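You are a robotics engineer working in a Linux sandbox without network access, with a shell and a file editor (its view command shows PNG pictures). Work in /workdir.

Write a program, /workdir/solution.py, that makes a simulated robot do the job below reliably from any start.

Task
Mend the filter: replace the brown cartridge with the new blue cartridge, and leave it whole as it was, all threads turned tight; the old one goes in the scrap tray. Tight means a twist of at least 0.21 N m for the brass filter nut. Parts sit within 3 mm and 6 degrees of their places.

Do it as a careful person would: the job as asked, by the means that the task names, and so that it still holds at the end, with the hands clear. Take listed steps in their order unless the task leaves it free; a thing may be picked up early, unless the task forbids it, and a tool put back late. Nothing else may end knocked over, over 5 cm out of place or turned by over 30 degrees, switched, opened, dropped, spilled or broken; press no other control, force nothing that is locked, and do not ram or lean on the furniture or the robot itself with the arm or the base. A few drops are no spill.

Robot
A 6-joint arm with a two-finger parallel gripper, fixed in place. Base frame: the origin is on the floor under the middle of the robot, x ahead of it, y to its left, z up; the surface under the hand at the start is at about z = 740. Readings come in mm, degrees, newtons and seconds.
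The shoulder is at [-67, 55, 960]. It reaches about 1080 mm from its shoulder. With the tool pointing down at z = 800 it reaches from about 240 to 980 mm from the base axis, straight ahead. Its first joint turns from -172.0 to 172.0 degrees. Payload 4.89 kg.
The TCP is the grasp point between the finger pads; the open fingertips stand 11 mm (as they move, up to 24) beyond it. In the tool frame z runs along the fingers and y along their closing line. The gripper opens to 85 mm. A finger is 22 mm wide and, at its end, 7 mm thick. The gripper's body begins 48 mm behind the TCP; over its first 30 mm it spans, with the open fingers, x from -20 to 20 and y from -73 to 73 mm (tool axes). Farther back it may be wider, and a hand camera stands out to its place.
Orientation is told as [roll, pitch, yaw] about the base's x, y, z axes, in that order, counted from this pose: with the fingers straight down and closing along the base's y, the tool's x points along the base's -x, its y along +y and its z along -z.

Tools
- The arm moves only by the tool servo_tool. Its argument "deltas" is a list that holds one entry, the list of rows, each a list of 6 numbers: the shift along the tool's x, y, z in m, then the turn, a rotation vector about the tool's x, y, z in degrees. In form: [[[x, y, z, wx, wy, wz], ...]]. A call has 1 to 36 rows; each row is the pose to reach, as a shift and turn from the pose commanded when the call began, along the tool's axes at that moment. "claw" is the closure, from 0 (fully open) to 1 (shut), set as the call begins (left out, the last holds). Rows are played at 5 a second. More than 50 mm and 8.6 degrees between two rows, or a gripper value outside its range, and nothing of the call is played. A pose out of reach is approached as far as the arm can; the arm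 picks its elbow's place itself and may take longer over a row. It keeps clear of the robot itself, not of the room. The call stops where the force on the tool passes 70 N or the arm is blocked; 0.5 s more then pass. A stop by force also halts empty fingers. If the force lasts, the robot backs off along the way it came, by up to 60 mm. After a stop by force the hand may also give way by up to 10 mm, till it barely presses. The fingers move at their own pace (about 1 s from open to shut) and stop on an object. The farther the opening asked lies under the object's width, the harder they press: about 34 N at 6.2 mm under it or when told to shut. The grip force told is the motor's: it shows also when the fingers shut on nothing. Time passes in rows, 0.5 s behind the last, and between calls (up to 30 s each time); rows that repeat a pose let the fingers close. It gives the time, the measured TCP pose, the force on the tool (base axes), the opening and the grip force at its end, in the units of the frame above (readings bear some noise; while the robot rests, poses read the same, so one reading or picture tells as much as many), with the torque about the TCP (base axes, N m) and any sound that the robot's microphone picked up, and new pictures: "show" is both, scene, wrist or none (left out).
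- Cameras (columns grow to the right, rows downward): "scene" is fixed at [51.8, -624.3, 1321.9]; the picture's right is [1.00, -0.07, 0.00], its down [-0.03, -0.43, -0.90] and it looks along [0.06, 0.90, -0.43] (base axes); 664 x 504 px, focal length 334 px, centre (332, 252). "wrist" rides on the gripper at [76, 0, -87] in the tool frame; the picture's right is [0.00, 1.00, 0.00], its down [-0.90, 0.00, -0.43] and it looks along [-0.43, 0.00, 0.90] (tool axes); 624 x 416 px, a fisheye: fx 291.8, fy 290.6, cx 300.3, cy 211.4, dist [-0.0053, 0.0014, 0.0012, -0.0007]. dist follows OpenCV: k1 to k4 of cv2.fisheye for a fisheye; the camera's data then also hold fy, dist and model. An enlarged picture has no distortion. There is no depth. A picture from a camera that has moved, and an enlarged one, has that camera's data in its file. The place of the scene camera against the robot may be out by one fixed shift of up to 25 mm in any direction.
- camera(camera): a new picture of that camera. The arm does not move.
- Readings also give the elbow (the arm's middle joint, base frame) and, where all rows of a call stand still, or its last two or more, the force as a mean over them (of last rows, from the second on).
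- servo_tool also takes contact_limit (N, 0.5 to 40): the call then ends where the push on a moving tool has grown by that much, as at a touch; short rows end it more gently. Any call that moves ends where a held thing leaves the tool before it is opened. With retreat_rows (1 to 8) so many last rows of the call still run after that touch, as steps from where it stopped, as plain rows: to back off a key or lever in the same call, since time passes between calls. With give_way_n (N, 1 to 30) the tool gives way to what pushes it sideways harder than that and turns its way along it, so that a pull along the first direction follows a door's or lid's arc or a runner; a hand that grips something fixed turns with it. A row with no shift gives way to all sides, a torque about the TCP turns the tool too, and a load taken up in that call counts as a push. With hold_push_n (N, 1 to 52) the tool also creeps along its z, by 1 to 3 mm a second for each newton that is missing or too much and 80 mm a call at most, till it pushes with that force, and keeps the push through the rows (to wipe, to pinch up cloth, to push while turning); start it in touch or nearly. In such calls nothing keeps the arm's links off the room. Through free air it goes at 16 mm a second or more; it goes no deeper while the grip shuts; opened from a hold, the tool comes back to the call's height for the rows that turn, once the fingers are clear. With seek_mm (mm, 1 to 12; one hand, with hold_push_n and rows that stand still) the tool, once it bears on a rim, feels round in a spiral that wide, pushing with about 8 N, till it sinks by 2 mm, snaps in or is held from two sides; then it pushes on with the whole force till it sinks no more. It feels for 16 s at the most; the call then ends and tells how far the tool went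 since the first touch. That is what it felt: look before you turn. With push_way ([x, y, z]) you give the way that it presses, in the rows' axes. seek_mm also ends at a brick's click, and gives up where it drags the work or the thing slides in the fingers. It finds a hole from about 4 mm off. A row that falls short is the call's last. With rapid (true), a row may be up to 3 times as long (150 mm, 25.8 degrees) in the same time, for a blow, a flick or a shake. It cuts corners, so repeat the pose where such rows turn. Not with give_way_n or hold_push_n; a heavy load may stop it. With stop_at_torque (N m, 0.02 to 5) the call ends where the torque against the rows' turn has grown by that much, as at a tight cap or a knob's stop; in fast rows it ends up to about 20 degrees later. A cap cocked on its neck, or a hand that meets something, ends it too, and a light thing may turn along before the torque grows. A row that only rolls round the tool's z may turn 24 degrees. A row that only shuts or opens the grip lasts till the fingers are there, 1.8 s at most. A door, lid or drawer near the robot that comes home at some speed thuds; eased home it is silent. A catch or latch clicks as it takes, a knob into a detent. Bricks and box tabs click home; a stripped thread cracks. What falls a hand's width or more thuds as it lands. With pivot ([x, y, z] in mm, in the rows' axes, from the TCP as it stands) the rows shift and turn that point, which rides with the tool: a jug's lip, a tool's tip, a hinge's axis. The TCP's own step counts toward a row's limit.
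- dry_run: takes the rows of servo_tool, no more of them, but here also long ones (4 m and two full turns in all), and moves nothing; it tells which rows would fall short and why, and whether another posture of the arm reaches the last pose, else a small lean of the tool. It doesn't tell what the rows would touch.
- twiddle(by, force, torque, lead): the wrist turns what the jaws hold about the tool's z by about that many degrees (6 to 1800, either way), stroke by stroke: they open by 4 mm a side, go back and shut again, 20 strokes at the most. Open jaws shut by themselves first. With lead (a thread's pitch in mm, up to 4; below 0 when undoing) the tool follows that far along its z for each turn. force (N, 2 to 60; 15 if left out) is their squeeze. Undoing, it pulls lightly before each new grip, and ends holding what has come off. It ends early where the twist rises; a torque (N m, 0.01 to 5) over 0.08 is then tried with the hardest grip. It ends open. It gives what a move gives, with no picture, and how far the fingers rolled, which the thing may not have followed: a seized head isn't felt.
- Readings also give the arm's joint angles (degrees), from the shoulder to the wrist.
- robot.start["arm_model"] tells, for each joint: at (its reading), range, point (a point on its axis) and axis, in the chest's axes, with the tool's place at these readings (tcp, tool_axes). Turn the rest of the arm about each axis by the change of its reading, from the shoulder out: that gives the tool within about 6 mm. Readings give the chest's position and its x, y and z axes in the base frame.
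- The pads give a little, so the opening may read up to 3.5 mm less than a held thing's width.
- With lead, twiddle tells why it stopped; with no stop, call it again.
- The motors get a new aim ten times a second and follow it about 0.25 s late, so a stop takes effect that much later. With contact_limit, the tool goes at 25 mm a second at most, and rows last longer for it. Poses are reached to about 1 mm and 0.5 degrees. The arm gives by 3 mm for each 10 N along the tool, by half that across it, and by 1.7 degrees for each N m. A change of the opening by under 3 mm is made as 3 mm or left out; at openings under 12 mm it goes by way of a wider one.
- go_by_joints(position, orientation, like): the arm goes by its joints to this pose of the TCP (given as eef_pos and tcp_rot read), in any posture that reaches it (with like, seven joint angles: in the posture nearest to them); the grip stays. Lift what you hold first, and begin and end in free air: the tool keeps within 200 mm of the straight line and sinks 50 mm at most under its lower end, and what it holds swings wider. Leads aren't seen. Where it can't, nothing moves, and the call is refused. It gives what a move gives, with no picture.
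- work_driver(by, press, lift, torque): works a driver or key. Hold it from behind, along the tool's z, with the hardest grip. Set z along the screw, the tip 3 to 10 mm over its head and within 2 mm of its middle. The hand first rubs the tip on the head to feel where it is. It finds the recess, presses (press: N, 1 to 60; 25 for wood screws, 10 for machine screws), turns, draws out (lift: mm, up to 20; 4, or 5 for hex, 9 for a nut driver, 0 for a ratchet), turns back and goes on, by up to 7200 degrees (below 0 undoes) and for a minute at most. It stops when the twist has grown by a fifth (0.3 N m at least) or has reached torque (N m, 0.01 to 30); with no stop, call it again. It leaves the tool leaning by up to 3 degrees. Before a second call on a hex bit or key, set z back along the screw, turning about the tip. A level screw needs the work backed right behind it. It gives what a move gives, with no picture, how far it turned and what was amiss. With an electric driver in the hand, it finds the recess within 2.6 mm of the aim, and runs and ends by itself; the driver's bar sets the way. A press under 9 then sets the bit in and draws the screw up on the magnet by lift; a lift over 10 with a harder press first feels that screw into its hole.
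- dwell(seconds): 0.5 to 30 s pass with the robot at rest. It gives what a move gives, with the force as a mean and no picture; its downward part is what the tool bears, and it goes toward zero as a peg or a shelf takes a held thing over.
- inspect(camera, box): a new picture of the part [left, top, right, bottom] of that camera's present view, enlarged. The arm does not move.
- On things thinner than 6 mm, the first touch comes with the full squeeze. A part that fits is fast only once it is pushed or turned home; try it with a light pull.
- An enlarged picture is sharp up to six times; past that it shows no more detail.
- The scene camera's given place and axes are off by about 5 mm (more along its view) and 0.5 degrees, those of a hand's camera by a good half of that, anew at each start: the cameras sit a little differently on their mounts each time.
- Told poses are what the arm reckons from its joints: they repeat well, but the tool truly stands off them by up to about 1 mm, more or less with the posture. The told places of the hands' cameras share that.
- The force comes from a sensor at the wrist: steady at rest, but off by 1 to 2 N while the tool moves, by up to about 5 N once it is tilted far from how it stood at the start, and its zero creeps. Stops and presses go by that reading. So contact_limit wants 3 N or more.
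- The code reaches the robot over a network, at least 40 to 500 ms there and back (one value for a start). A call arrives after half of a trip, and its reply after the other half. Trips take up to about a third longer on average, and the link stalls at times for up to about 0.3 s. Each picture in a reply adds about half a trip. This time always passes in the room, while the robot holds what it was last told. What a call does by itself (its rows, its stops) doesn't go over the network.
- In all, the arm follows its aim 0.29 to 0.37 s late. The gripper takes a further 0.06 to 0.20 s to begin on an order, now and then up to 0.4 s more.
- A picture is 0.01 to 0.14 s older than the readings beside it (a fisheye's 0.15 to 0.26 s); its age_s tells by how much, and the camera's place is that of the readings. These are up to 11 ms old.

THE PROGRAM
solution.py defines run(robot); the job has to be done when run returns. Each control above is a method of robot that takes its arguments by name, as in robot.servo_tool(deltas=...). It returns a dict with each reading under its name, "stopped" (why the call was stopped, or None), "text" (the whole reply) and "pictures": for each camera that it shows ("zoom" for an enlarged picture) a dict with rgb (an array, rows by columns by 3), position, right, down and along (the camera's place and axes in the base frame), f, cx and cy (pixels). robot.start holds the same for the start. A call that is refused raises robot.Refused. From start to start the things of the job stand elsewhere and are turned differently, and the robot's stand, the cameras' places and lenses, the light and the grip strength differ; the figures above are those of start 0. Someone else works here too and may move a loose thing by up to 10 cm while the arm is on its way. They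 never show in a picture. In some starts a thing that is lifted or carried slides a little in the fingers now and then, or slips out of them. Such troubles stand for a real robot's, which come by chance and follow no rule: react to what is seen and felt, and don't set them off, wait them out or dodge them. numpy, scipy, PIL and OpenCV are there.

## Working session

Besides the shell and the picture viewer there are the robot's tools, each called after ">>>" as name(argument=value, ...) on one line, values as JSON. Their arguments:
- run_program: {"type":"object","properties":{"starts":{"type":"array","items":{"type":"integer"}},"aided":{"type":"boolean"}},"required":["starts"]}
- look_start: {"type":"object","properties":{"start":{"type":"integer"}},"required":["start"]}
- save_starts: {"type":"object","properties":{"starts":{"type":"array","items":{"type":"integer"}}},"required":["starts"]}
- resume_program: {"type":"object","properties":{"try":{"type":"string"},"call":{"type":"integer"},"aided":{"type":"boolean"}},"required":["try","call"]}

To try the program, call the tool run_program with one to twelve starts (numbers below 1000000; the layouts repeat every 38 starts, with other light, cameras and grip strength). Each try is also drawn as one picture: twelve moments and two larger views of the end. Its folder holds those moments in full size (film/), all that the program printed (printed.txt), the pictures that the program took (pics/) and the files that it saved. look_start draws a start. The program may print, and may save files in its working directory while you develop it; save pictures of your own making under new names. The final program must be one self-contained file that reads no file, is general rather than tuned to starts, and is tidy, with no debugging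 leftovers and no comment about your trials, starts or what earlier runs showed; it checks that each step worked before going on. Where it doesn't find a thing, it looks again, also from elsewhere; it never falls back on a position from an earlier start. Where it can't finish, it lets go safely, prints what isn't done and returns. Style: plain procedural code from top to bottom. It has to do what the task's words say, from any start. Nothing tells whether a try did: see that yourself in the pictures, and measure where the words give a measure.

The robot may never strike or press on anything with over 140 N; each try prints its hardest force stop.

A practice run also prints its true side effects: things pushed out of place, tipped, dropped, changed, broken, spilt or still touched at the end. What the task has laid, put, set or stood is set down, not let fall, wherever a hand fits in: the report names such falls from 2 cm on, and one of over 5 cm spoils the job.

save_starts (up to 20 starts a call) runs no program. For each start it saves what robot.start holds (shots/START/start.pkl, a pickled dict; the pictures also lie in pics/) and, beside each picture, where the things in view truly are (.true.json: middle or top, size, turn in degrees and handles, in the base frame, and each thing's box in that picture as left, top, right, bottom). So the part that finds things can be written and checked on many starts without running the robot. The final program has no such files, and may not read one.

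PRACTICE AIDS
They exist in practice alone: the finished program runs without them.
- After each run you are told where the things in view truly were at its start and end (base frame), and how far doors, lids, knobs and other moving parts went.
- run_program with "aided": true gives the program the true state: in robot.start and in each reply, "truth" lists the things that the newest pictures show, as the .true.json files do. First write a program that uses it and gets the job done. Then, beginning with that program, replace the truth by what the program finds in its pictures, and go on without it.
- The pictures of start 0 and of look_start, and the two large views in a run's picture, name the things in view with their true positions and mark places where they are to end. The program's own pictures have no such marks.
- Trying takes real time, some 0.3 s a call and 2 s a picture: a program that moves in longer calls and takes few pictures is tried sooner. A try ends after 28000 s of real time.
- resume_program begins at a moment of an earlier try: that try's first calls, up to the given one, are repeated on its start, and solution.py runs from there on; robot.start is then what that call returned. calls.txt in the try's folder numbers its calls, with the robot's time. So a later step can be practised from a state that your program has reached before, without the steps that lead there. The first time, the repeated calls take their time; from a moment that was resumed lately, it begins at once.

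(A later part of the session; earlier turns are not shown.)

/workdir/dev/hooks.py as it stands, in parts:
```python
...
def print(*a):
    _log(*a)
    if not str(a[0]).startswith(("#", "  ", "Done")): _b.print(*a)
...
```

```bash
cd /workdir && sed -n 330,700p dev/core.py
```

```text
    for top, axis in poses:
        points, across, _ = (a[::2] for a in trace(top, axis))
        outer, inner = (sample(view, "smooth", points + shifts[:, None] + s * across) for s in (slack, -slack))
        contrast = np.linalg.norm(outer - inner, axis=2) / ((outer + inner).mean(2) / 2 + 20)
        score = np.minimum(contrast * (np.minimum(outer, inner).max(2) > 0), 0.3).mean(1)
        trials.append((score.max(), top + shifts[np.argmax(score)], axis))
    return max(trials, key=lambda trial: trial[0])[1:]


def snap_to_edges(view, trace, top, axis, hinges, scale=1.0):
    """Refine a pose, whose axis may swing about the hinges, till its outline lies on the picture's
    edges. Gives top, axis and the share of the outline that was found."""
    for reach in scale * np.array([1.5, 1.2, 0.9, 0.7, 0.6, 0.6]):
        points, across, along = trace(top, axis)
        offset, clear = edge_offsets(view, points, across, along, reach)
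        swept = [np.radians(np.sum(np.cross(hinge, points - top) * across, 1)) for hinge in hinges]
        slopes = np.column_stack([across, *swept])
        weighted = slopes.T * clear / (1 + (3 * offset / reach) ** 2)
        step = np.linalg.solve(weighted @ slopes + 0.003 * scale ** 4 * np.eye(len(weighted)), weighted @ offset)
        top = top + step[:3]
        for hinge, angle in zip(hinges, step[3:]):
            axis = turn(angle * hinge) @ axis
    return top, axis, np.mean(clear & (abs(offset) < 0.3 * scale))


def fit_part(view, edges, top, axis, shifts, hinge=None, swing=0):
    """Fit the edges of a nearly upright part to a close-up. The top is sought among the shifts;
    with a hinge, the axis may also swing about that direction."""
    trace = partial(outline, view, edges)
    hinges = [] if hinge is None else [hinge]
    axes = [turn(angle * hinge) @ axis for angle in np.arange(-swing, swing + 0.1, 1.5)] if hinges else [axis]
    top, axis = best_overlay(view, trace, [(top, swung) for swung in axes], shifts, 0.7)
    return snap_to_edges(view, trace, top, axis, hinges)


def fit_fallen(view, part, poses, shifts):
    """Fit a part that is not upright, starting from the best of these poses and shifts."""
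    trace = partial(body_outline, view, part.body)
    top, axis = best_overlay(view, trace, poses, shifts, 1.6)
    top, axis, _ = snap_to_edges(view, trace, top, axis, [UP], 2.5)
    return snap_to_edges(view, trace, top, axis, [UP, unit(np.cross(UP, axis))], 2.0)


def shift_grid(*ranges):
    """All sums of 1 mm steps along directions, each given as (direction, from, to)."""
    shifts = np.zeros((1, 3))
    for direction, low, high in ranges:
        shifts = (shifts[:, None] + np.arange(low, high + 0.1)[:, None] * np.array(direction)).reshape(-1, 3)
    return shifts


def level_shifts(reach, low=0, high=0):
    return shift_grid(([1, 0, 0], -reach, reach), ([0, 1, 0], -reach, reach), (UP, low, high))


def look(job):
    return make_view(job.robot.camera(camera="wrist")["pictures"]["wrist"], job.mount)


def close_up(job, top, radius, height):
    """An enlarged wrist picture of an upright cylinder."""
    position, axes = pose(job)
    lens = {**job.lens, "eye": position + axes @ job.lens_place, "axes": job.lens_axes @ axes.T}
    rim = circle(top, radius)
    pixels = project(lens, np.vstack([rim, rim - height * UP]))
    size = np.array(lens["rgb"].shape[1::-1])
    half = min(np.ptp(pixels, axis=0).max() / 2, size.min() / 2 - 1)
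    middle = np.clip((pixels.min(0) + pixels.max(0)) / 2, half, size - half)
    box = [int(v) for v in (*(middle - half), *(middle + half))]
    return make_view(job.robot.inspect(camera="wrist", box=box)["pictures"]["zoom"], job.mount)


def see_standing(job, part, top, reach, low=0, high=0, enough=0.66):
    """Where a part near `top` stands, or None if it is not there."""
    view = close_up(job, top + high * UP, part.width / 2 + reach + 6, part.edges[-1][1] + high - low + 4)
    seen, _, found = fit_part(view, part.edges, top, UP, level_shifts(reach, low, high))
    own_colours = [patch for patch in part.looks if patch[0] not in ("wood", "bare", "white")]
    colour = likeness(view, own_colours, (seen - part.height * UP)[None])[0]
    return seen if found > enough and colour > 0.3 else None


def see_lying(job, name, middle):
    """Middle and axis of a part that lies near `middle`, or None if it is not there."""
    part = PARTS[name]
    size = np.hypot(part.width, part.height) / 2
    view = close_up(job, middle + 0.6 * size * UP, size + 15, 1.2 * size)
    axes = np.array([ahead(heading) for heading in np.arange(0, 360, min(300 / part.height, 8))])
    score = np.array([flank_likeness(view, part, middle + 4 * level_shifts(1), axis).max() for axis in axes])
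    poses = [(middle + part.height / 2 * axis, axis) for axis in axes[score >= 0.3 * score.max()]]
    top, axis, found = fit_fallen(view, part, poses, 2 * level_shifts(6))
    seen = top - part.height / 2 * axis
    too_high = seen[2] - job.table - rest_height(part, axis)
    colour = flank_likeness(view, part, seen[None], axis)[0]
    if found < 0.62 or too_high < -12 or colour < np.interp(found, (0.6, 0.85), (0.15, 0.02)):
        return None
    if name not in (NUT, BOWL) and axis @ ahead(arm_heading(job, seen)) < 0 and abs(axis[2]) < 0.5:
        axis = -axis  # the ends look alike from the side: take the far one for the top
    if abs(axis[2]) < 0.1 and too_high < 5:
        ray = view["eye"] - seen
        return seen - ray * too_high / ray[2], ahead(heading_of(axis))
    return seen, axis


def see_cocked(job, name):
    """Middle and axis of a part that hangs askew on the rod's tip, or None if it is not there."""
    part = PARTS[name]
    tip = job.rod + ROD_HEIGHT * UP
    view = close_up(job, tip + part.bore * UP, part.width / 2 + 20, part.height + 15)
    axes = [turn(tilt * ahead(heading)) @ UP for tilt in range(6, 60, 8) for heading in range(0, 360, 15)]
    poses = [(tip + (part.bore - 3) * axis, axis) for axis in axes]
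    top, axis, found = fit_fallen(view, part, poses, 1.5 * level_shifts(2, -2, 2))
    colour = likeness(view, part.looks[:1], (top - part.height * axis)[None], axis)[0]
    if found < 0.58 or colour < 0.5 or np.linalg.norm(top - part.bore * axis - tip) > 12:
        return None
    return top - part.height / 2 * axis, axis


def shows_underside(job, top):
    """Whether a standing part is upside down: only undersides have a chamfer round the bore."""
    view = close_up(job, top, 22, 0)
    inner, outer = (sample(view, "smooth", circle(top, radius)).mean(1) + 5 for radius in (5.3, 6.4))
    return np.mean(abs(np.log(inner / outer))) > 0.06


# ---------------------------------------------------------------- moves

def pose(job):
    tilt = Rotation.from_euler("xyz", job.reading["tcp_rot"], degrees=True).as_matrix()
    return np.array(job.reading["eef_pos"], float), tilt @ FINGERS_DOWN


def held_top(job):
    position, axes = pose(job)
    return position + axes @ job.grip_top


def play(job, rows, **options):
    """Play rows and tell whether they were stopped. Notices a part that left the fingers."""
    job.reading = job.robot.servo_tool(deltas=[[[float(v) for v in row] for row in rows]], **options)
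    name = job.held
    if name and job.reading["finger_gap"] < PARTS[name].width - 5:
        job.places[name] = resting_place(job, name, held_top(job))
        job.held = None
        raise Mishap(f"the {name} slipped out of the fingers")
    return bool(job.reading["stopped"])


def row_to(job, position, axes):
    here, now = pose(job)
    return np.r_[now.T @ (position - here) / 1000, Rotation.from_matrix(now.T @ axes).as_rotvec(degrees=True)]


def shortfall(job, rows):
    """Why the arm would fall short on these rows; empty if it would not."""
    reply = job.robot.dry_run(deltas=[[[float(v) for v in row] for row in rows]])
    return reply["text"] if "would fall short" in reply else ""


def move(job, position, axes=None, step=40.0, **options):
    """Go straight to a pose; tells whether something stopped the move."""
    axes = pose(job)[1] if axes is None else axes
    for _ in range(12):
        row = row_to(job, position, axes)
        length, angle = 1000 * np.linalg.norm(row[:3]), np.linalg.norm(row[3:])
        count = int(np.ceil(max(1, length / step, angle / 8)))
        rows = [row * k / count for k in range(1, min(count, 35) + 1)]
        # A stretched elbow only leaves the hand short; at any other limit the arm may swing round.
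        why = shortfall(job, rows) if length > 50 or angle > 8 else ""
        if why and ("robot's body" in why or "joint 3 at its end" not in why):
            raise Mishap("the arm would be in its own way")
        stopped = play(job, rows + rows[-1:], **options)
        if stopped or count <= 35:
            break
    return stopped


def settle(job, position, axes):
    """Go to a pose in free air as exactly as the arm can."""
    for _ in range(4):
        if move(job, position, axes, step=20):
            raise Mishap("the hand was stopped on its way")
        miss = row_to(job, position, axes)
        if 1000 * np.linalg.norm(miss[:3]) < 0.65 and np.linalg.norm(miss[3:]) < 0.4:
            break


def feel_to(job, z, step=2.5, force=6):
    """Go straight up or down to a TCP height; tells whether a touch ended the move."""
    return move(job, at_height(pose(job)[0], z), step=step, contact_limit=force)


def roll(job, by, advance=0.0, step=20.0, **options):
    """Turn about the fingers' axis (positive tightens) while advancing along it."""
    count = int(np.ceil(max(1, abs(by) / step)))
    rows = [np.array([0, 0, advance / 1000, 0, 0, by]) * k / count for k in range(1, count + 1)]
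    return play(job, rows + rows[-1:], **options)


def wrist_angle(job):
    return job.reading["joint angles"][-1]


def set_opening(job, opening):
    play(job, [np.zeros(6)] * 2, claw=float(np.clip(1 - opening / FULL_OPENING, 0, 1)))


def safe_height(job):
    """TCP height at which the hand and what it holds pass over the rod."""
    hang = np.linalg.norm(job.grip_top - PARTS[job.held].height * job.grip_axis) if job.held else 0
    return job.table + max(TRAVEL_HEIGHT, ROD_HEIGHT + 20 + hang)


def obstacle_height(job, start, end):
    """Height of the tallest obstacle that the way between two places comes near."""
    near = apart(job.obstacles[:, None, :3], np.linspace(start, end, 20)).min(1) < 70
    return job.obstacles[near, 2].max(initial=job.table)


def unwinding(job, position, axes):
    """Hand axes to pass through if the short way to a pose would turn the wrist past its stop."""
    wrist = wrapped(arm_heading(job, position) - hand_heading(axes))
    return [hand_axes(arm_heading(job, pose(job)[0]), 0)] * int(abs(wrist - wrist_angle(job)) > 140)


def travel(job, position, axes, **options):
    """Rise to a safe height, then go over to a position at or above that height."""
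    here = pose(job)[0]
    safe = safe_height(job) + max(obstacle_height(job, here, position) - job.table - ROD_HEIGHT, 0)
    if here[2] < safe - 5 and apart(here, position) > 20:
        move(job, at_height(here, safe), step=20)
    for between in unwinding(job, position, axes):
        move(job, pose(job)[0], between)
    if move(job, at_height(position, max(position[2], safe)), axes, step=20 if job.held else 30, **options):
        raise Mishap("the hand was stopped on its way")


def in_reach(job, poses):
    """Whether the arm can go through these poses."""
    poses = [(pose(job)[0], between) for between in unwinding(job, *poses[0])] + poses
    return not shortfall(job, [row_to(job, *stop) for stop in poses])


def easiest(job, options, failure):
    """Of options given as (cost, poses), the poses of the cheapest that the arm can reach."""
    for _, poses in sorted(options, key=lambda option: option[0]):
        if in_reach(job, poses):
            return poses
    raise Stuck(failure)


# ---------------------------------------------------------------- finding things

def lookout(job, place, back, height, lean, swing=0):
    """Take a wrist picture from above and `back` mm short of a place, or as near to that as can be."""
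    heading, out = arm_heading(job, place) + swing, apart(place, job.first_joint)
    wanted = at_height(place - np.clip(back, out - 860, out - 350) * ahead(heading), job.table + height)
    outward, axes = ahead(arm_heading(job, wanted)), hand_axes(heading, lean)
    for shift in (0, 50, -50, 100, -100, 200, -200):
        position = wanted + shift * outward - min(abs(shift) / 2, height - TRAVEL_HEIGHT) * UP
        if in_reach(job, [(position, axes)]):
            travel(job, position, axes)
            break
    return look(job)


def find_filter(job):
    """Find the filter and return a picture of the table round it."""
    start = [make_view(job.robot.start["pictures"][camera]) for camera in ("wrist", "scene")]
    home = pose(job)[0]
    for swing in (None, 0, 60, -60):
        if swing is not None:
            travel(job, home, hand_axes(arm_heading(job, home) + swing, 15))
            start = [look(job), make_view(job.robot.camera(camera="scene")["pictures"]["scene"])]
        for looks, enough in ((FILTER_LOOKS, 0.04), (PARTS[NEW].looks, 0.4), (TRAY_LOOKS, 0.5)):
            hints = [best_spot(job, view, looks, np.zeros(3), 1100) for view in start]
            spot, score = max(hints, key=lambda hint: hint[1])
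            for _ in range(2 if score > enough else 0):
                view = lookout(job, spot, 180, 380, 0)
                hint, (spot, score) = spot, best_spot(job, view, FILTER_LOOKS, spot, 450)
                if score < 0.1:
                    break
                if apart(spot, hint) < 90:
                    job.rod = spot
                    return view
    raise Stuck("the filter was not found")


def map_table(job, view):
    """Note the bare spots of the table, and the instruction board as an obstacle."""
    step = 5
    grid = table_grid(job, job.rod, 450, step)
    bare = cv2.blur(sample(view, "wood", grid), (3, 3)) > 0.5
    room = step * cv2.distanceTransform(np.pad(bare, 1).astype(np.uint8), cv2.DIST_L2, 5)[1:-1, 1:-1]
    job.bare_spots, job.bare_room = grid[room > 45], room[room > 45]
    paper = (sample(view, "white", grid) > 0.5) & (apart(grid, job.rod) > 60)
    paper = cv2.morphologyEx(paper.astype(np.uint8), cv2.MORPH_OPEN, np.ones((3, 3)))
    board = np.zeros_like(paper)
    for contour in cv2.findContours(paper, cv2.RETR_EXTERNAL, cv2.CHAIN_APPROX_SIMPLE)[0]:
        hull = cv2.convexHull(contour)
        if cv2.contourArea(hull) * step ** 2 > 80 ** 2 and np.ptp(hull[:, 0], axis=0).max() * step > 100:
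            patch = cv2.fillConvexPoly(np.zeros_like(paper), hull, 1)
            if apart(grid[patch > 0].mean(0), job.rod) < 420:
                board |= patch
    rise = np.minimum(2.7 * step * cv2.distanceTransform(board, cv2.DIST_L2, 5), 270)
    job.obstacles = np.c_[grid[board > 0][:, :2], job.table + rise[board > 0], np.full(board.sum(), step)]


def survey(job):
    """Find the filter, the new cartridge, the tray and the room round them."""
    view = find_filter(job)
    job.heading = arm_heading(job, job.rod)
    map_table(job, view)
    for back, swing in ((None, 0), (280, 0), (200, 50), (200, -50), (60, 0)):
        if back is not None:
            view = lookout(job, job.rod, back, 380, 15, swing)
        spot, score = best_spot(job, view, PARTS[NEW].looks, job.rod, 500)
        if score > 0.3:
            job.places[NEW] = spot + PARTS[NEW].height * UP
        spot, score = best_spot(job, view, TRAY_LOOKS, job.rod, 600)
        if score > 0.4:
            job.tray = spot
        if NEW in job.places and job.tray is not None:
            return
    raise Stuck("the blue cartridge or the scrap tray was not found")


def fit_mount(job, sightings, nut, z_doubt):
    """Solve for the wrist camera's true seat and the nut's place from several sightings."""
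    def misfit(x):
        terms = [x[:3] / 3, x[3:6] / 0.4, [(x[8] - nut[2]) / z_doubt]]
        for view, seen in sightings:
            eye, axes = camera_pose(view, x[:6])
            ray = view["axes"] @ (seen - view["eye"])
            miss = axes @ (x[6:] - eye) - ray
            depth = miss @ unit(ray)
            terms += [(miss - depth * unit(ray)) / 0.15, [depth / 0.8]]
        return np.concatenate(terms)

    x = least_squares(misfit, np.r_[job.mount, nut], loss="soft_l1").x
    job.mount = x[:6]
    return x[6:]


def measure_filter(job):
    """Look at the nut from several sides and touch the bowl's cap: this gives the rod's place,
    the table's height and the way the wrist camera sits on its mount."""
    drop = PARTS[NUT].seat - PARTS[BOWL].seat
    edges = NUT_EDGES + [(radius, depth + drop, *arc) for radius, depth, *arc in CAP_EDGES]
    nut = job.rod + PARTS[NUT].seat * UP
    sightings = []
    for swing, lean, back, above in ((0, 15, 50, 130), (0, 0, 0, 46), (115, 0, 0, 46), (0, 15, -10, 50),
                                     (-115, 0, 0, 46), (-50, 15, 40, 90), (50, 15, 40, 90)):
        if len(sightings) == 5:
            break
        heading = job.heading + swing
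        travel(job, nut + above * UP - back * ahead(heading), hand_axes(heading, lean))
        reach = 8 if sightings else 16
        view = close_up(job, nut, 34 + reach, 20)
        seen, _, found = fit_part(view, edges, nut, UP, level_shifts(reach, -3, 3))
        if found > 0.55:
            sightings.append((view, seen))
            nut = fit_mount(job, sightings, at_height(seen, nut[2]), 1.0)
    if len(sightings) < 4:
        raise Stuck("the filter's nut could not be measured")

    cap = nut[2] - drop
    set_opening(job, 40)
    travel(job, nut, hand_axes(job.heading, 0))
    settle(job, at_height(nut, cap + TIP_LENGTH + 20), hand_axes(job.heading, 0))
    feel_to(job, cap + TIP_LENGTH + 6)
    touched = feel_to(job, cap + TIP_LENGTH - 8, step=1, force=3)
```

```bash
cd /workdir && sed -n 700,1030p dev/core.py
```

```text
    touched = feel_to(job, cap + TIP_LENGTH - 8, step=1, force=3)
    felt = pose(job)[0][2] - TIP_LENGTH
    if not touched or abs(felt - cap) > 7:
        raise Stuck("the bowl's cap is not where it was seen")
    job.table = felt - PARTS[BOWL].seat
    job.rod = at_height(fit_mount(job, sightings, at_height(nut, felt + drop), 0.05), job.table)
    for name in (NUT, BOWL, DISC, OLD):
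        job.places[name] = job.rod + PARTS[name].seat * UP
    move(job, job.places[NUT] + HOVER * UP, step=20)


def on_rod(job, name):
    return apart(job.places[name], job.rod) < 12


def resting_place(job, name, above):
    """Where a part comes to stand if it sinks straight down."""
    if apart(above, job.rod) < 12:
        return job.rod + (LOOSE_NUT_HEIGHT if name == NUT else PARTS[name].seat) * UP
    return at_height(above, job.table + PARTS[name].height)


def note_moved_parts(job, view, busy):
    """Follow the parts that this picture shows standing on the table, except the one in work."""
    for name, place in job.places.items():
        if name not in (busy, OLD) and not on_rod(job, name):
            spot, score = best_spot(job, view, PARTS[name].looks, place, 110)
            if score > 0.7:
                job.places[name] = spot + PARTS[name].height * UP


def free_spots(job):
    """Bare spots on the robot's side of the filter, well away from all things; the best first."""
    things = [job.rod, job.tray] + [place for name, place in job.places.items() if name != job.held]
    spacing = np.min([apart(job.bare_spots, thing) for thing in things], axis=0)
    out = apart(job.bare_spots, job.first_joint)
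    beyond = np.maximum(out - apart(job.rod, job.first_joint) + 50, 0) + np.maximum(420 - out, 0)
    crowding = np.maximum(170 - spacing, 0) + np.maximum(90 - job.bare_room, 0)
    cost = apart(job.bare_spots, job.rod) + 10 * (beyond + crowding)
    return [at_height(spot, job.table) for spot, _ in peaks(job.bare_spots, 1 / cost, 90)]


def find_tray(job):
    """The middle of the tray's floor, seen from above it."""
    for back, height, swing in ((30, 250, 0), (30, 250, 0), (120, 330, 0), (120, 330, 50), (120, 330, -50),
                                (30, 250, 0)):
        view = lookout(job, job.tray, back, height, upright_lean(job), swing)
        grid = table_grid(job, job.tray, 260, 2)
        red = (sample(view, "red", grid + 15 * UP) > 0.5).astype(np.uint8)
        contours = cv2.findContours(red, cv2.RETR_EXTERNAL, cv2.CHAIN_APPROX_SIMPLE)[0]
        if not contours:
            continue
        (column, row), sides, _ = cv2.minAreaRect(max(contours, key=cv2.contourArea))
        sides = 2 * np.sort(sides)
        if sides[0] > 40:
            before, job.tray = job.tray, grid[int(row), int(column)]
            if np.all(abs(sides - [120, 150]) < 18) and apart(before, job.tray) < 60:
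                return job.tray + 4 * UP
    raise Stuck("the scrap tray was not found")


# ---------------------------------------------------------------- taking a part

def crowding(job, name, position, axes):
    """How far the open hand and the wrist at this pose would come too close to other things."""
    half = PARTS[name].opening / 2
    balls = [(0, 0, -245, 60), (0, 0, -195, 48), (0, 0, -140, 48), (0, 0, -75, 36), (82, 0, -100, 34)]
    for side in (1, -1):
        balls += [(0, side * (half + 6), 8, 13), (0, side * (half + 16), -25, 18), (0, side * 52, -60, 24)]
    balls = np.array(balls, float)
    balls[:, :3] = position + balls[:, :3] @ axes.T
    left = ahead(arm_heading(job, balls[0, :3]) + 90)
    joint = balls[0, :3] + 100 * unit(np.cross(left, axes[:, 2]))
    balls = np.vstack([balls, [*joint, 60], [*(joint - 125 * left), 60]])
    posts = [(*job.rod[:2], job.table + ROD_HEIGHT, 5), (*job.rod[:2], job.table + 45, 35)]
    posts += [(*place, PARTS[other].width / 2) for other, place in job.places.items() if other != name]
    posts = np.vstack([posts, job.obstacles])
    gaps = np.maximum(apart(balls[:, None], posts) - posts[:, 3], balls[:, 2:3] - posts[:, 2]).min(1)
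    return np.maximum(15 + balls[:, 3] - gaps, 0).sum()


def note_obstacle(job):
    """Remember the places of the fingertips, which have met something."""
    position, axes = pose(job)
    tips = [position + axes @ [0, side * (job.reading["finger_gap"] / 2 + 4), TIP_LENGTH] for side in (1, -1)]
    job.obstacles = np.vstack([job.obstacles, np.c_[tips, [3, 3]]])


def choose_grasp(job, name):
    """Hand axes that reach a standing part, can lift it, and keep best clear of its neighbours."""
    part = PARTS[name]
    grasp = job.places[name] + part.grasp * UP
    lifted = at_height(grasp, job.table + ROD_HEIGHT + 20 + part.height + part.grasp)
    options = []
    for swing in [0] if on_rod(job, name) else range(-120, 121, 15):
        for lean in part.leans:
            axes = hand_axes(arm_heading(job, grasp) + swing, lean)
            cost = crowding(job, name, grasp, axes) + abs(swing) / 20 + lean / 5
            options.append((cost, [(grasp, axes), (lifted + 8 * UP * (lean < part.leans[-1]), axes)]))
            options.append((cost + 100, [(grasp, axes), (grasp + 60 * UP, axes)]))
    return easiest(job, options, f"the {name} is out of reach")[0][1]


def hover_over(job, name):
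    """Bring the open hand over the part's last known place; tells whether it stands there."""
    part = PARTS[name]
    job.grasp_axes = choose_grasp(job, name)
    hover = job.places[name] + (part.grasp + HOVER) * UP
    travel(job, hover, job.grasp_axes, claw=1 - part.opening / FULL_OPENING)
    if pose(job)[0][2] > hover[2] + 5 and move(job, hover, job.grasp_axes, step=5, contact_limit=6):
        return False
    for search in ((3, -10, 16), (9, 0, 42)) if on_rod(job, name) else ((12, -1, 8),):
        seen = see_standing(job, part, job.places[name], *search)
        if seen is not None:
            job.places[name] = seen
            return True
    return False


def guesses(job, view, name, middle, reach):
    """Where the part may be by this picture, and whether standing; the likeliest first."""
    part = PARTS[name]
    found = [(3.5 * score, spot, True) for spot, score in standing_spots(job, view, part.looks, middle, reach)]
    found += [(score, spot, False) for spot, score in lying_spots(job, view, part, middle, reach)]
    if name == BOWL:
        found += [(score, spot, True) for spot, score in standing_spots(job, view, UPTURNED[BOWL].looks, middle, reach)]
    taken = np.array([place for other, place in job.places.items() if other != name])
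    return [(spot, standing) for score, spot, standing in sorted(found, key=lambda guess: -guess[0])
            if score > 0.35 and apart(taken, spot).min() > 25 and obstacle_height(job, spot, spot) < job.table + 220]


def check_guess(job, name, spot, standing):
    """Go and see whether the part is at a spot; gives its middle and axis, or None."""
    part = PARTS[name]
    if not standing:
        lookout(job, spot, -10, 200, 0)
        return see_lying(job, name, spot)
    job.places[name] = resting_place(job, name, spot)
    seen = hover_over(job, name)
    top = job.places[name]
    if seen and (name in (OLD, BOWL) or on_rod(job, name) or not shows_underside(job, top)):
        return top - part.height / 2 * UP, UP
    if on_rod(job, name):
        return see_cocked(job, name)
    if name in UPTURNED:
        top = see_standing(job, UPTURNED[name], top, 18, -1, 6, enough=0.85 if name == NUT else 0.66)
        seen = top is not None and abs(top[2] - job.table - part.height) < 12
    return (top - part.height / 2 * UP, -UP) if seen else None


def search(job, name):
    """Look for a loose part, from ever more sides; gives its middle and axis."""
    last = job.places[name]
    found = check_guess(job, name, job.rod, True) if apart(last, job.rod) < 40 else None
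    if found:
        return found
    left = ahead(arm_heading(job, last) + 90)
    tried = []
    for place, back, height, swing, reach in (
            (last, 30, 230, 0, 130), (last, 70, 330, 0, 300), (last, 130, 330, 50, 300), (last, 130, 330, -50, 300),
            (job.rod, -40, 300, 0, 200), (last + 300 * left, 100, 380, 0, 390), (last - 300 * left, 100, 380, 0, 390),
            (last, 300, 380, 0, 500), (last, 0, 330, 90, 300), (last, 0, 330, -90, 300)):
        view = lookout(job, place, back, height, 15, swing)
        note_moved_parts(job, view, name)
        for spot, standing in guesses(job, view, name, place, reach):
            if sum(apart(spot, other) < 20 and standing == stood for other, stood in tried) < 2:
                try:
                    found = check_guess(job, name, spot, standing)
                except Stuck:
                    found = None
                if found:
                    return found
                tried.append((spot, standing))
    raise Stuck(f"the {name} was not found within reach")


def locate(job, name):
    """Find a part, stand it up if it has fallen over, and leave the hand hovering over it."""
    for _ in range(8):
        middle, axis = search(job, name)
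        job.places[name] = middle + rest_height(PARTS[name], axis) * UP
        if axis[2] > 0.99:
            return
        print(f"The {name} has fallen over.")
        take_fallen(job, name, middle, axis)
        put_fallen(job)
    raise Stuck(f"the {name} could not be stood up")


def close_on(job, name, top, axis=UP):
    """Shut the fingers on a part whose pose is known."""
    part = PARTS[name]
    set_opening(job, part.width - 12)
    if not -3.5 < job.reading["finger_gap"] - part.width < 4.5:
        raise Mishap(f"the fingers missed the {name}")
    position, axes = pose(job)
    job.held = name
    job.grip_top = axes.T @ (top - position) * [1, 0, 1]
    job.grip_axis = axes.T @ axis


def grasp(job, name):
    """Find a part, lower the hand round it and take hold."""
    part = PARTS[name]
    locate(job, name)
    top, seated = job.places[name], on_rod(job, name)
    if apart(top, job.rod) < 2.5:
        top = at_height(job.rod, top[2])
    nominal = job.table + (part.seat if seated else part.height)
    if abs(top[2] - nominal) < 2.5:
        top = at_height(top, nominal)
    target = top + part.grasp * UP
    settle(job, target + 32 * UP, job.grasp_axes)
    move(job, target, job.grasp_axes, step=3, contact_limit=5)
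    if pose(job)[0][2] > target[2] + 4:
        note_obstacle(job)
        raise Mishap(f"the fingers met something over the {name}")
    job.places[name] = top
    if not seated:
        seen = see_standing(job, part, top, 6)
        if seen is None or apart(seen, top) > 4:
            raise Mishap(f"the {name} has been moved")
    close_on(job, name, top)


def release(job):
    name, job.held = job.held, None
    job.places[name] = held_top(job)
    set_opening(job, PARTS[name].opening)


def see_held(job):
    """Measure how the held part sits in the fingers."""
    part = PARTS[job.held]
    position, axes = pose(job)
    top, axis = held_top(job), axes @ job.grip_axis
    forward = np.cross(axis, axes[:, 1])
    for reach, swing in ((4, 3), (14, 15)):
        view = close_up(job, top + 4 * UP, part.width / 2 + reach + 4, part.edges[-1][1] + 2 * reach + 8)
        shifts = shift_grid((forward, -reach, reach), (axis, -1.5 * reach, reach))
        seen, seen_axis, found = fit_part(view, part.edges, top, axis, shifts, axes[:, 1], swing)
        if found > 0.7:
            job.grip_top, job.grip_axis = axes.T @ (seen - position), axes.T @ seen_axis
            return True
    return False


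def upright_lean(job):
    """The hand's lean at which the held part hangs upright."""
    return np.degrees(np.arctan2(-job.grip_axis[0], -job.grip_axis[2]))


def upright_pose(job, top, heading):
    """TCP position and axes that hold the part upright with its top at `top`."""
    axes = hand_axes(heading, upright_lean(job))
    return top - axes @ job.grip_top, axes


def lift(job):
    """Raise the held part until it clears the rod, and check how it hangs."""
    threaded = apart(held_top(job), job.rod) < 12
    for _ in range(4):
        if threaded:
            if feel_to(job, safe_height(job), step=5, force=15):
                raise Mishap(f"the {job.held} sticks on the rod")
        else:
            move(job, at_height(pose(job)[0], safe_height(job)), step=12)
        see_held(job)
        if pose(job)[0][2] > safe_height(job) - 8:
            break


# ---------------------------------------------------------------- fallen parts

def fallen_grasp(part, middle, axis, heading, lean):
    """The pose for taking a fallen part, with the fingertips just clear of the table."""
    tips = 24 * np.cos(np.radians(lean)) + 11 * abs(np.sin(np.radians(lean))) + 1.5
    rest = rest_height(part, axis)
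    up = max(rest - 25, tips - rest)
    if lean == TIPPING_LEAN:
        out = max(rest_height(part, turn(90 * ahead(heading + 90)) @ axis) - 18, 13)
    else:
        out = -min(up, 18) * np.tan(np.radians(lean))
    return middle + up * UP + out * ahead(heading), hand_axes(heading, lean)


def may_tip(job, middle, axis, heading):
    """Whether the hand can take a fallen part at this heading so as to tip it toward upright."""
    roomy = np.any((apart(job.bare_spots, middle) < 6) & (job.bare_room > 65))
    return (roomy and abs(wrapped(heading - arm_heading(job, middle))) < 70
            and (axis @ ahead(heading) > 0.99 or axis[2] < -0.99))


def take_fallen(job, name, middle, axis):
    """Take a fallen part: so that it can be tipped, if there is room for that, or else from above."""
    part = PARTS[name]
    outward = arm_heading(job, middle)
    swings = np.arange(-90, 91, 15) if axis[2] < -0.99 else wrapped(heading_of(axis) - outward + np.array([0, 180]))
    options = []
    for swing in swings[abs(swings) < 165]:
        for lean in [0, 15, -15, 30, -30] + [TIPPING_LEAN] * int(may_tip(job, middle, axis, outward + swing)):
            position, axes = fallen_grasp(part, middle, axis, outward + swing, lean)
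            cost = crowding(job, name, position, axes) + abs(swing) / 40
            askew = np.degrees(np.arctan2(axis @ ahead(outward + swing), axis[2])) + lean
            cost += 0 if lean == TIPPING_LEAN else 12 + abs((askew + 45) % 90 - 45) / 5
            options.append((cost, [(position + 70 * UP, axes), (position, axes)]))
    (above, axes), (target, _) = easiest(job, options, f"the fallen {name} is out of reach")
    for opening in (part.opening, part.width + 10, part.width + 4):
        if apart(pose(job)[0], above) > 20:
            travel(job, above, axes, claw=1 - opening / FULL_OPENING)
        if move(job, above, axes, step=5, contact_limit=6):
            raise Mishap(f"the hand met something over the {name}")
        set_opening(job, opening)
        settle(job, target + 45 * UP, axes)
        move(job, target, axes, step=2.5, contact_limit=5)
        if pose(job)[0][2] < target[2] + 8:
            break
        note_obstacle(job)
    close_on(job, name, middle + part.height / 2 * axis, axis)


def put_fallen(job):
    """Put the held fallen part on a free spot: standing if the hand can lean that far, or else
    lying so that it can be tipped up next."""
    name, part = job.held, PARTS[job.held]
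    lean = (upright_lean(job) + 45) % 90 - 45
    grip_middle = job.grip_top - part.height / 2 * job.grip_axis
    options = []
    for (rank, spot), swing in product(enumerate(free_spots(job)), range(-160, 161, 20)):
        heading = arm_heading(job, spot) + swing
        axes = hand_axes(heading, lean)
```

```bash
cd /workdir && sed -n 1030,1330p dev/core.py; cat dev/inject.py; cat dev/build.sh
```

```text
        axes = hand_axes(heading, lean)
        axis = axes @ job.grip_axis
        middle = spot + rest_height(part, axis) * UP
        poses = [(middle - axes @ grip_middle, axes)]
        cost = 3 * rank + abs(swing) / 40
        if axis[2] < 0.9:
            next_heading = heading if axis[2] < -0.9 else heading_of(axis)
            next_swing = abs(wrapped(next_heading - arm_heading(job, spot)))
            if next_swing > 65:
                continue
            cost += next_swing / 20
            if abs(wrapped(next_heading - heading)) > 90:
                poses.append((poses[0][0] + 100 * UP, hand_axes(arm_heading(job, spot), 0)))
            poses.append(fallen_grasp(part, middle, axis, next_heading, TIPPING_LEAN))
        options.append((cost + sum(crowding(job, name, *stop) for stop in poses), poses))
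    clear = np.hypot(part.width, part.height) / 2 + 25
    if move(job, pose(job)[0] + clear * UP, step=5, contact_limit=15):
        release(job)
        raise Mishap(f"the fallen {name} is caught")
    target, axes = easiest(job, options, f"there is no room to stand the {name} up")[0]
    if apart(pose(job)[0], target) > 60 or unwinding(job, target, axes):
        travel(job, target, axes)
    move(job, target + clear * UP, axes, step=15)
    if not move(job, target + 12 * UP, axes, step=5, contact_limit=6):
        feel_to(job, target[2] - 12, step=1.5, force=4)
    release(job)
    job.places[name] = at_height(target + axes @ grip_middle, job.table + part.height)
    move(job, pose(job)[0] + (part.height + 20) * UP, step=8)


# ---------------------------------------------------------------- the nut

def regrip_nut(job, wrist, z):
    """Open, turn the wrist to an angle, and take the nut again centred on the rod."""
    release(job)
    top = job.places[NUT] = at_height(job.rod, z)
    roll(job, wrist - wrist_angle(job))
    target, level = top + PARTS[NUT].grasp * UP, hand_axes(hand_heading(pose(job)[1]), 0)
    miss = row_to(job, target, level)
    if 1000 * np.linalg.norm(miss[:3]) > 0.8 or np.linalg.norm(miss[3:]) > 0.6:
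        move(job, target, level)
    close_on(job, NUT, top)


def unscrew(job):
    """Turn the held nut back stroke by stroke until a light pull lifts it."""
    rise = PITCH * STROKE / 360
    for _ in range(16):
        regrip_nut(job, STROKE / 2, held_top(job)[2])
        roll(job, -STROKE, advance=-rise)
        before = pose(job)[0][2]
        roll(job, 0, advance=-4)
        if pose(job)[0][2] > before + 2:
            roll(job, -wrist_angle(job), advance=-2)
            return
        roll(job, 0, advance=4)
    raise Stuck("the nut does not come off")


def twist(job):
    """Torque against tightening, N m."""
    return job.reading["wrist_torque"][2]


def creep_tight(job):
    """Turn on in small steps while the torque stays up; gives the most that two readings held."""
    most = last = 0.0
    slack = 0
    while most < TORQUE_AIM and slack < 5 and wrist_angle(job) < STROKE / 2 + 6:
        roll(job, 3.5, step=1.75)
        most, last = max(most, min(last, twist(job))), twist(job)
        slack = slack + 1 if last < 0.07 else 0
        if most > TIGHT + 0.03 and last < most - 0.1:
            break
    return most


def run_down(job, seat):
    """Turn the held nut on, stroke by stroke, until it bears; gives the torque reached."""
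    for _ in range(16):
        regrip_nut(job, -STROKE / 2, max(held_top(job)[2], seat))
        while wrist_angle(job) < STROKE / 2 - 10:
            by = STROKE / 2 - wrist_angle(job)
            room = max(held_top(job)[2] - seat + 0.5, 0)
            if not roll(job, by, min(PITCH * by / 360, room), step=20 if room > 2.5 else 10, stop_at_torque=0.14):
                break
            torque = creep_tight(job)
            if torque > 0.17:
                return torque
    raise Mishap("the nut does not come down")


def tighten(job):
    """Screw the nut, which rests on the rod, down onto the bowl and turn it tight."""
    seat = job.table + PARTS[NUT].seat
    grasp(job, NUT)
    torque = run_down(job, seat)
    if held_top(job)[2] > seat + 1.5:
        unscrew(job)
        raise Mishap("the nut binds before it is down")
    for _ in range(4):
        if torque >= TORQUE_AIM:
            break
        # The fingers slide off the corners of the knurled rim; a little further on they hold.
        regrip_nut(job, (wrist_angle(job) + 10) % 90, seat)
        torque = max(torque, creep_tight(job))
    release(job)
    if torque < TIGHT + 0.03:
        raise Mishap("the nut does not come tight")
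    return torque


# ---------------------------------------------------------------- putting a part

def stand_down(job, spot, heading):
    """Stand the held part on a surface, let go, and check that it stands."""
    name, part = job.held, PARTS[job.held]
    top = spot + part.height * UP
    travel(job, *upright_pose(job, top, heading))
    see_held(job)
    position, axes = upright_pose(job, top, heading)
    move(job, at_height(position, max(position[2] + 110, job.table + 140)), axes, step=20)
    if not move(job, position + 14 * UP, axes, step=5, contact_limit=6):
        feel_to(job, position[2] - 10, step=1.5, force=4)
    if abs(held_top(job)[2] - top[2]) > 3:
        see_held(job)
    if abs(held_top(job)[2] - top[2]) > 3:
        raise Mishap(f"the {name} did not come down on a bare surface")
    release(job)
    move(job, pose(job)[0] + HOVER * UP, step=10)
    seen = see_standing(job, part, job.places[name], 6, -3, 3)
    if seen is None:
        raise Mishap(f"the {name} does not stand where it was put")
    job.places[name] = seen


def park(job):
    """Stand the held part on a free spot of the table."""
    spot = free_spots(job)[0]
    for _ in range(3):
        travel(job, *upright_pose(job, spot, job.heading))
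        note_moved_parts(job, look(job), job.held)
        others = [place for name, place in job.places.items() if name != job.held]
        if min(apart(spot, place) for place in others) > 140:
            break
        spot = free_spots(job)[0]
    stand_down(job, spot, job.heading)


def discard(job):
    """Stand the held part in the middle of the scrap tray."""
    floor = find_tray(job)
    stand_down(job, floor, arm_heading(job, floor))
    foot = job.places[OLD] - PARTS[OLD].height * UP
    if likeness(look(job), [("red", (30, 38, 46), (0,), 0, 100)], foot[None])[0] < 0.5:
        raise Mishap("the brown cartridge stands beside the tray")


def thread_on(job):
    """Lower the held part over the rod onto its seat, let go, and check that it sits."""
    name, part = job.held, PARTS[job.held]
    seat = resting_place(job, name, job.rod)
    entry = job.table + ROD_HEIGHT + part.bore
    clear = job.table + ROD_HEIGHT + part.height + 8
    travel(job, *upright_pose(job, seat, job.heading))
    for _ in range(4):
        see_held(job)
        settle(job, *upright_pose(job, at_height(seat, max(clear, held_top(job)[2] - 8)), job.heading))
        end = upright_pose(job, seat, job.heading)[0][2] - 5
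        feel_to(job, end, force=8)
        if abs(held_top(job)[2] - entry) < 5:
            down = [float(v) for v in pose(job)[1].T @ -UP]
            play(job, [np.zeros(6)] * 3, hold_push_n=6, seek_mm=5, push_way=down)
            if seat[2] + 2 < held_top(job)[2] < entry - 4:
                feel_to(job, end, force=8)
        if abs(held_top(job)[2] - seat[2]) > 1.5:
            see_held(job)
        if held_top(job)[2] < seat[2] + 2:
            break
        lift(job)
    else:
        raise Mishap(f"the {name} does not go down over the rod")
    release(job)
    job.places[name] = seat
    move(job, seat + (part.grasp + HOVER) * UP, step=10)
    seen = see_standing(job, part, seat, 3, -6, 10)
    if seen is None or seen[2] > seat[2] + 2.5:
        raise Mishap(f"the {name} does not sit on its seat")


def screw_on(job):
    thread_on(job)
    torque = tighten(job)
    seat = job.rod + PARTS[NUT].seat * UP
    move(job, seat + (PARTS[NUT].grasp + HOVER) * UP, step=10)
    roll(job, -wrist_angle(job))
    seen = see_standing(job, PARTS[NUT], seat, 3, -4, 10)
    if seen is None or seen[2] > seat[2] + 2:
        raise Mishap("the nut is not down on the bowl")
    print(f"The nut is down and took {torque:.2f} N m.")


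# ---------------------------------------------------------------- the job

def bring(job, name, put):
    """Take a part from where it is and put it by `put`, trying again after a mishap."""
    failed_in_hand = 0
    for _ in range(10):
        try:
            if job.held and failed_in_hand > 1:
                failed_in_hand = 0
                lift(job)
                set_aside(job)
            if not job.held:
                grasp(job, name)
                if name == NUT and on_rod(job, NUT):
                    unscrew(job)
            lift(job)
            put(job)
            return
        except Mishap as mishap:
            print(f"Trying again: {mishap}.")
            failed_in_hand += bool(job.held)
            if not job.held:
                back_off(job, name)
    if name != OLD or job.held or apart(job.places[OLD], job.tray) > 60:
        raise Stuck(f"the {name} could not be brought to its place")


def set_aside(job):
    """Lower the held part onto a free spot till it touches, and let go."""
    travel(job, *upright_pose(job, free_spots(job)[0], job.heading))
    feel_to(job, job.table + 15, force=4)
    name = job.held
    release(job)
    back_off(job, name)


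def back_off(job, name):
    """Open the empty hand and raise it."""
    set_opening(job, PARTS[name].opening)
    here = pose(job)[0]
    move(job, at_height(here, max(here[2], safe_height(job))), step=10)


def let_go(job):
    """Set down what is held, if anything, and take the hand away."""
    try:
        if job.held and not (apart(held_top(job), job.rod) < 12 and pose(job)[0][2] < safe_height(job) - 20):
            set_aside(job)
        if job.held:
            feel_to(job, job.table + 15, force=5)
            release(job)
        here = pose(job)[0]
        move(job, at_height(here, max(here[2], safe_height(job)) + 40), step=10)
    except (Mishap, job.robot.Refused) as trouble:
        print(f"While letting go: {trouble}.")


def new_job(robot):
    model = robot.start["arm_model"]
    first_joint = np.array(model["point"][0])
    job = SimpleNamespace(
        robot=robot, reading=robot.start, first_joint=first_joint,
        arm_offset=abs((np.array(model["tcp"]) - first_joint) @ model["axis"][1]),
        lens=robot.start["pictures"]["wrist"], mount=np.zeros(6),
        table=TABLE_Z, rod=None, tray=None, obstacles=np.zeros((0, 4)), heading=0.0, places={},
        grasp_axes=None, held=None, grip_top=None, grip_axis=None)
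    position, axes = pose(job)
    eye, camera_axes = camera_pose(job.lens, job.mount)
    job.lens_place, job.lens_axes = axes.T @ (eye - position), camera_axes @ axes
    return job


def run(robot):
    job = new_job(robot)
    steps = [(NUT, park, "take off the nut"),
             (BOWL, park, "take off the bowl"),
             (DISC, park, "take off the strainer disc"),
             (OLD, discard, "put the brown cartridge in the scrap tray"),
             (NEW, thread_on, "fit the blue cartridge"),
             (DISC, thread_on, "refit the strainer disc"),
             (BOWL, thread_on, "refit the bowl"),
             (NUT, screw_on, "screw the nut tight")]
    try:
        survey(job)
        measure_filter(job)
        while steps:
            name, put, words = steps[0]
            bring(job, name, put)
            print(f"Done: {words}.")
            steps.pop(0)
        print("The filter is mended.")
    except (Mishap, Stuck, robot.Refused) as trouble:
        print(f"Stopped: {trouble}. Not done: {'; '.join(words for _, _, words in steps)}.")
    let_go(job)

_lift0 = lift
_INJ = {"rng": None, "done": set(), "n": 0}
def lift(job):
    _lift0(job)
    if _INJ["rng"] is None:
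        _INJ["rng"] = np.random.default_rng(int(abs(job.robot.start["eef_pos"][0] * 10 + job.rod[1] * 100)))
    rng, name = _INJ["rng"], job.held
    key = (name, bool(apart(held_top(job), job.rod) < 12))
    if key in _INJ["done"]: return
    _INJ["done"].add(key)
    if _INJ["n"] >= 3 or rng.random() > (0.6 if name in (OLD, NEW) else 0.3): return
    _INJ["n"] += 1
    spot = free_spots(job)[0] + np.r_[rng.uniform(-40, 40, 2), 0]
    travel(job, *upright_pose(job, spot, job.heading))
    lean = rng.uniform(60, 85) if name in (NUT, DISC) else upright_lean(job) + rng.uniform(25, 38)
    heading = job.heading + rng.uniform(-45, 45)
    if not in_reach(job, [(at_height(spot, job.table + 200), hand_axes(heading, 0)), (at_height(spot, job.table + (150 if name in (NUT, DISC) else 115)), hand_axes(heading, lean))]): heading = job.heading
    move(job, at_height(spot, job.table + 200), hand_axes(heading, 0))
    move(job, at_height(spot, job.table + (150 if name in (NUT, DISC) else 115)), hand_axes(heading, lean))
    release(job)
    move(job, at_height(spot, job.table + 230)); move(job, pose(job)[0], hand_axes(job.heading, 15))
    job.places[name] = at_height(spot, job.table + PARTS[name].height)
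    raise Mishap(f"INJECTED drop of {name}")

_cg2 = check_guess
_LIES = {}
def check_guess(job, name, spot, standing):
    r = _cg2(job, name, spot, standing)
    if r and name in (BOWL, NEW) and not on_rod(job, name):
        if name not in _LIES:
            _LIES[name] = (2 if name == BOWL else 1) if r[1][2] > 0.99 and _INJ["rng"].random() < 0.4 else 0
            if _LIES[name]: print("INJECTED flip of", name)
        if _LIES[name]:
            _LIES[name] -= 1
            return r[0], -r[1]
    return r
#!/bin/bash
cd /workdir; if [ "$1" = clean ]; then cp dev/core.py solution.py; else cat dev/core.py dev/hooks.py > solution.py; fi; python3 -m pyflakes dev/core.py 2>/dev/null; python3 -c "import runpy; runpy.run_path('solution.py')"; date
```

```bash
cd /workdir && cat > dev/lint.py <<'EOF'
import ast,sys,collections
src=open('dev/core.py').read(); t=ast.parse(src)
loads=collections.Counter(n.id for n in ast.walk(t) if isinstance(n,ast.Name) and isinstance(n.ctx,ast.Load))
for n in t.body:
    if isinstance(n,(ast.FunctionDef,ast.ClassDef)) and not loads[n.name] and n.name!='run': print('unused def',n.name)
    if isinstance(n,ast.Assign):
        for x in ast.walk(n.targets[0]):
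            if isinstance(x,ast.Name) and not loads[x.id]: print('unused const',x.id)
    if isinstance(n,(ast.Import,ast.ImportFrom)):
        for a in n.names:
            if not loads[a.asname or a.name]: print('unused import',a.name)
    if isinstance(n,ast.FunctionDef):
        l={x.id for x in ast.walk(n) if isinstance(x,ast.Name) and isinstance(x.ctx,ast.Load)}
        s={x.id for x in ast.walk(n) if isinstance(x,ast.Name) and isinstance(x.ctx,ast.Store)}|{a.arg for a in n.args.args}
        for v in s-l-{'_'}: print('unused var',n.name,v)
attrs_l=collections.Counter(x.attr for x in ast.walk(t) if isinstance(x,ast.Attribute) and isinstance(x.ctx,ast.Load))
for x in ast.walk(t):
    if isinstance(x,ast.Attribute) and isinstance(x.ctx,ast.Store) and not attrs_l[x.attr]: print('attr',x.attr)
for i,l in enumerate(src.splitlines(),1):
    if len(l)>120 or l!=l.rstrip(): print('line',i,len(l))
EOF
python3 dev/lint.py; grep -n "#" dev/core.py | grep -v "# ------" | cut -c1-170; grep -n -i "truth\|open(\|imwrite\|imread\|start 0\|trial" dev/core.py
```

```text
20:TABLE_Z = 740.0          # about; felt exactly before the work begins
21:REACH = 1050.0           # from the arm's first joint, with the hand leaning out
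23:TIP_LENGTH = 23.1        # fingertips beyond the TCP, 40 mm open
24:TRAVEL_HEIGHT = 200.0    # TCP over the table: the empty hand clears everything
25:HOVER = 45.0             # TCP over its grasp while a part is looked at
27:LOOSE_NUT_HEIGHT = 163.0  # top of the nut where it rests on the start of the thread
30:TIGHT = 0.21             # N m, as asked
31:TORQUE_AIM = 0.31        # N m, leaves room for the sensor's noise
32:TIPPING_LEAN = -60       # a fallen part is taken at this lean and put down at 90 more
34:# An edge is an arc round a part's axis: radius, depth under the top, middle and half span of
35:# the arc (0 faces the camera), rounding of the corner.
36:# A look is a patch of one colour: colour, radii, heights over the table, middle, half span.
47:# seat: height of the top when mounted; bore: depth under the top at which the rod enters;
48:# grasp: TCP over the top; leans: forward tilts of the hand that may be used to gain reach;
49:# body: cylinders as (radius, from depth, to depth); flank: the looks of a fallen part.
426:        axis = -axis  # the ends look alike from the side: take the far one for the top
496:        # A stretched elbow only leaves the hand short; at any other limit the arm may swing round.
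1133:        # The fingers slide off the corners of the knurled rim; a little further on they hold.
329:    trials = []
335:        trials.append((score.max(), top + shifts[np.argmax(score)], axis))
336:    return max(trials, key=lambda trial: trial[0])[1:]
```

```bash
cd /workdir && cp dev/core.py dev/core_v3.py && python3 - <<'EOF'
p='dev/core.py'; s=open(p).read()
s=s.replace("    trials = []\n","    scored = []\n").replace("trials.append((score.max()","scored.append((score.max()").replace("max(trials, key=lambda trial: trial[0])[1:]","max(scored, key=lambda entry: entry[0])[1:]")
old=s[s.index("TABLE_Z = 740.0"):s.index("# An edge is an arc")]
new=[]
for l in old.splitlines():
    if '#' in l:
        a,b=l.split('#',1); l=a.rstrip().ljust(27)+'#'+b
    new.append(l)
s=s.replace(old,"\n".join(new)+"\n")
open(p,'w').write(s)
EOF
diff dev/core_v3.py dev/core.py; dev/build.sh clean; cmp solution.py dev/core.py
```

```text
20,21c20,21
< TABLE_Z = 740.0          # about; felt exactly before the work begins
< REACH = 1050.0           # from the arm's first joint, with the hand leaning out
---
> TABLE_Z = 740.0            # about; felt exactly before the work begins
> REACH = 1050.0             # from the arm's first joint, with the hand leaning out
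23,25c23,25
< TIP_LENGTH = 23.1        # fingertips beyond the TCP, 40 mm open
< TRAVEL_HEIGHT = 200.0    # TCP over the table: the empty hand clears everything
< HOVER = 45.0             # TCP over its grasp while a part is looked at
---
> TIP_LENGTH = 23.1          # fingertips beyond the TCP, 40 mm open
> TRAVEL_HEIGHT = 200.0      # TCP over the table: the empty hand clears everything
> HOVER = 45.0               # TCP over its grasp while a part is looked at
27c27
< LOOSE_NUT_HEIGHT = 163.0  # top of the nut where it rests on the start of the thread
---
> LOOSE_NUT_HEIGHT = 163.0   # top of the nut where it rests on the start of the thread
30,32c30,32
< TIGHT = 0.21             # N m, as asked
< TORQUE_AIM = 0.31        # N m, leaves room for the sensor's noise
< TIPPING_LEAN = -60       # a fallen part is taken at this lean and put down at 90 more
---
> TIGHT = 0.21               # N m, as asked
> TORQUE_AIM = 0.31          # N m, leaves room for the sensor's noise
> TIPPING_LEAN = -60         # a fallen part is taken at this lean and put down at 90 more
329c329
<     trials = []
---
>     scored = []
335,336c335,336
<         trials.append((score.max(), top + shifts[np.argmax(score)], axis))
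<     return max(trials, key=lambda trial: trial[0])[1:]
---
>         scored.append((score.max(), top + shifts[np.argmax(score)], axis))
>     return max(scored, key=lambda entry: entry[0])[1:]
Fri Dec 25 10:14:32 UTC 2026
```

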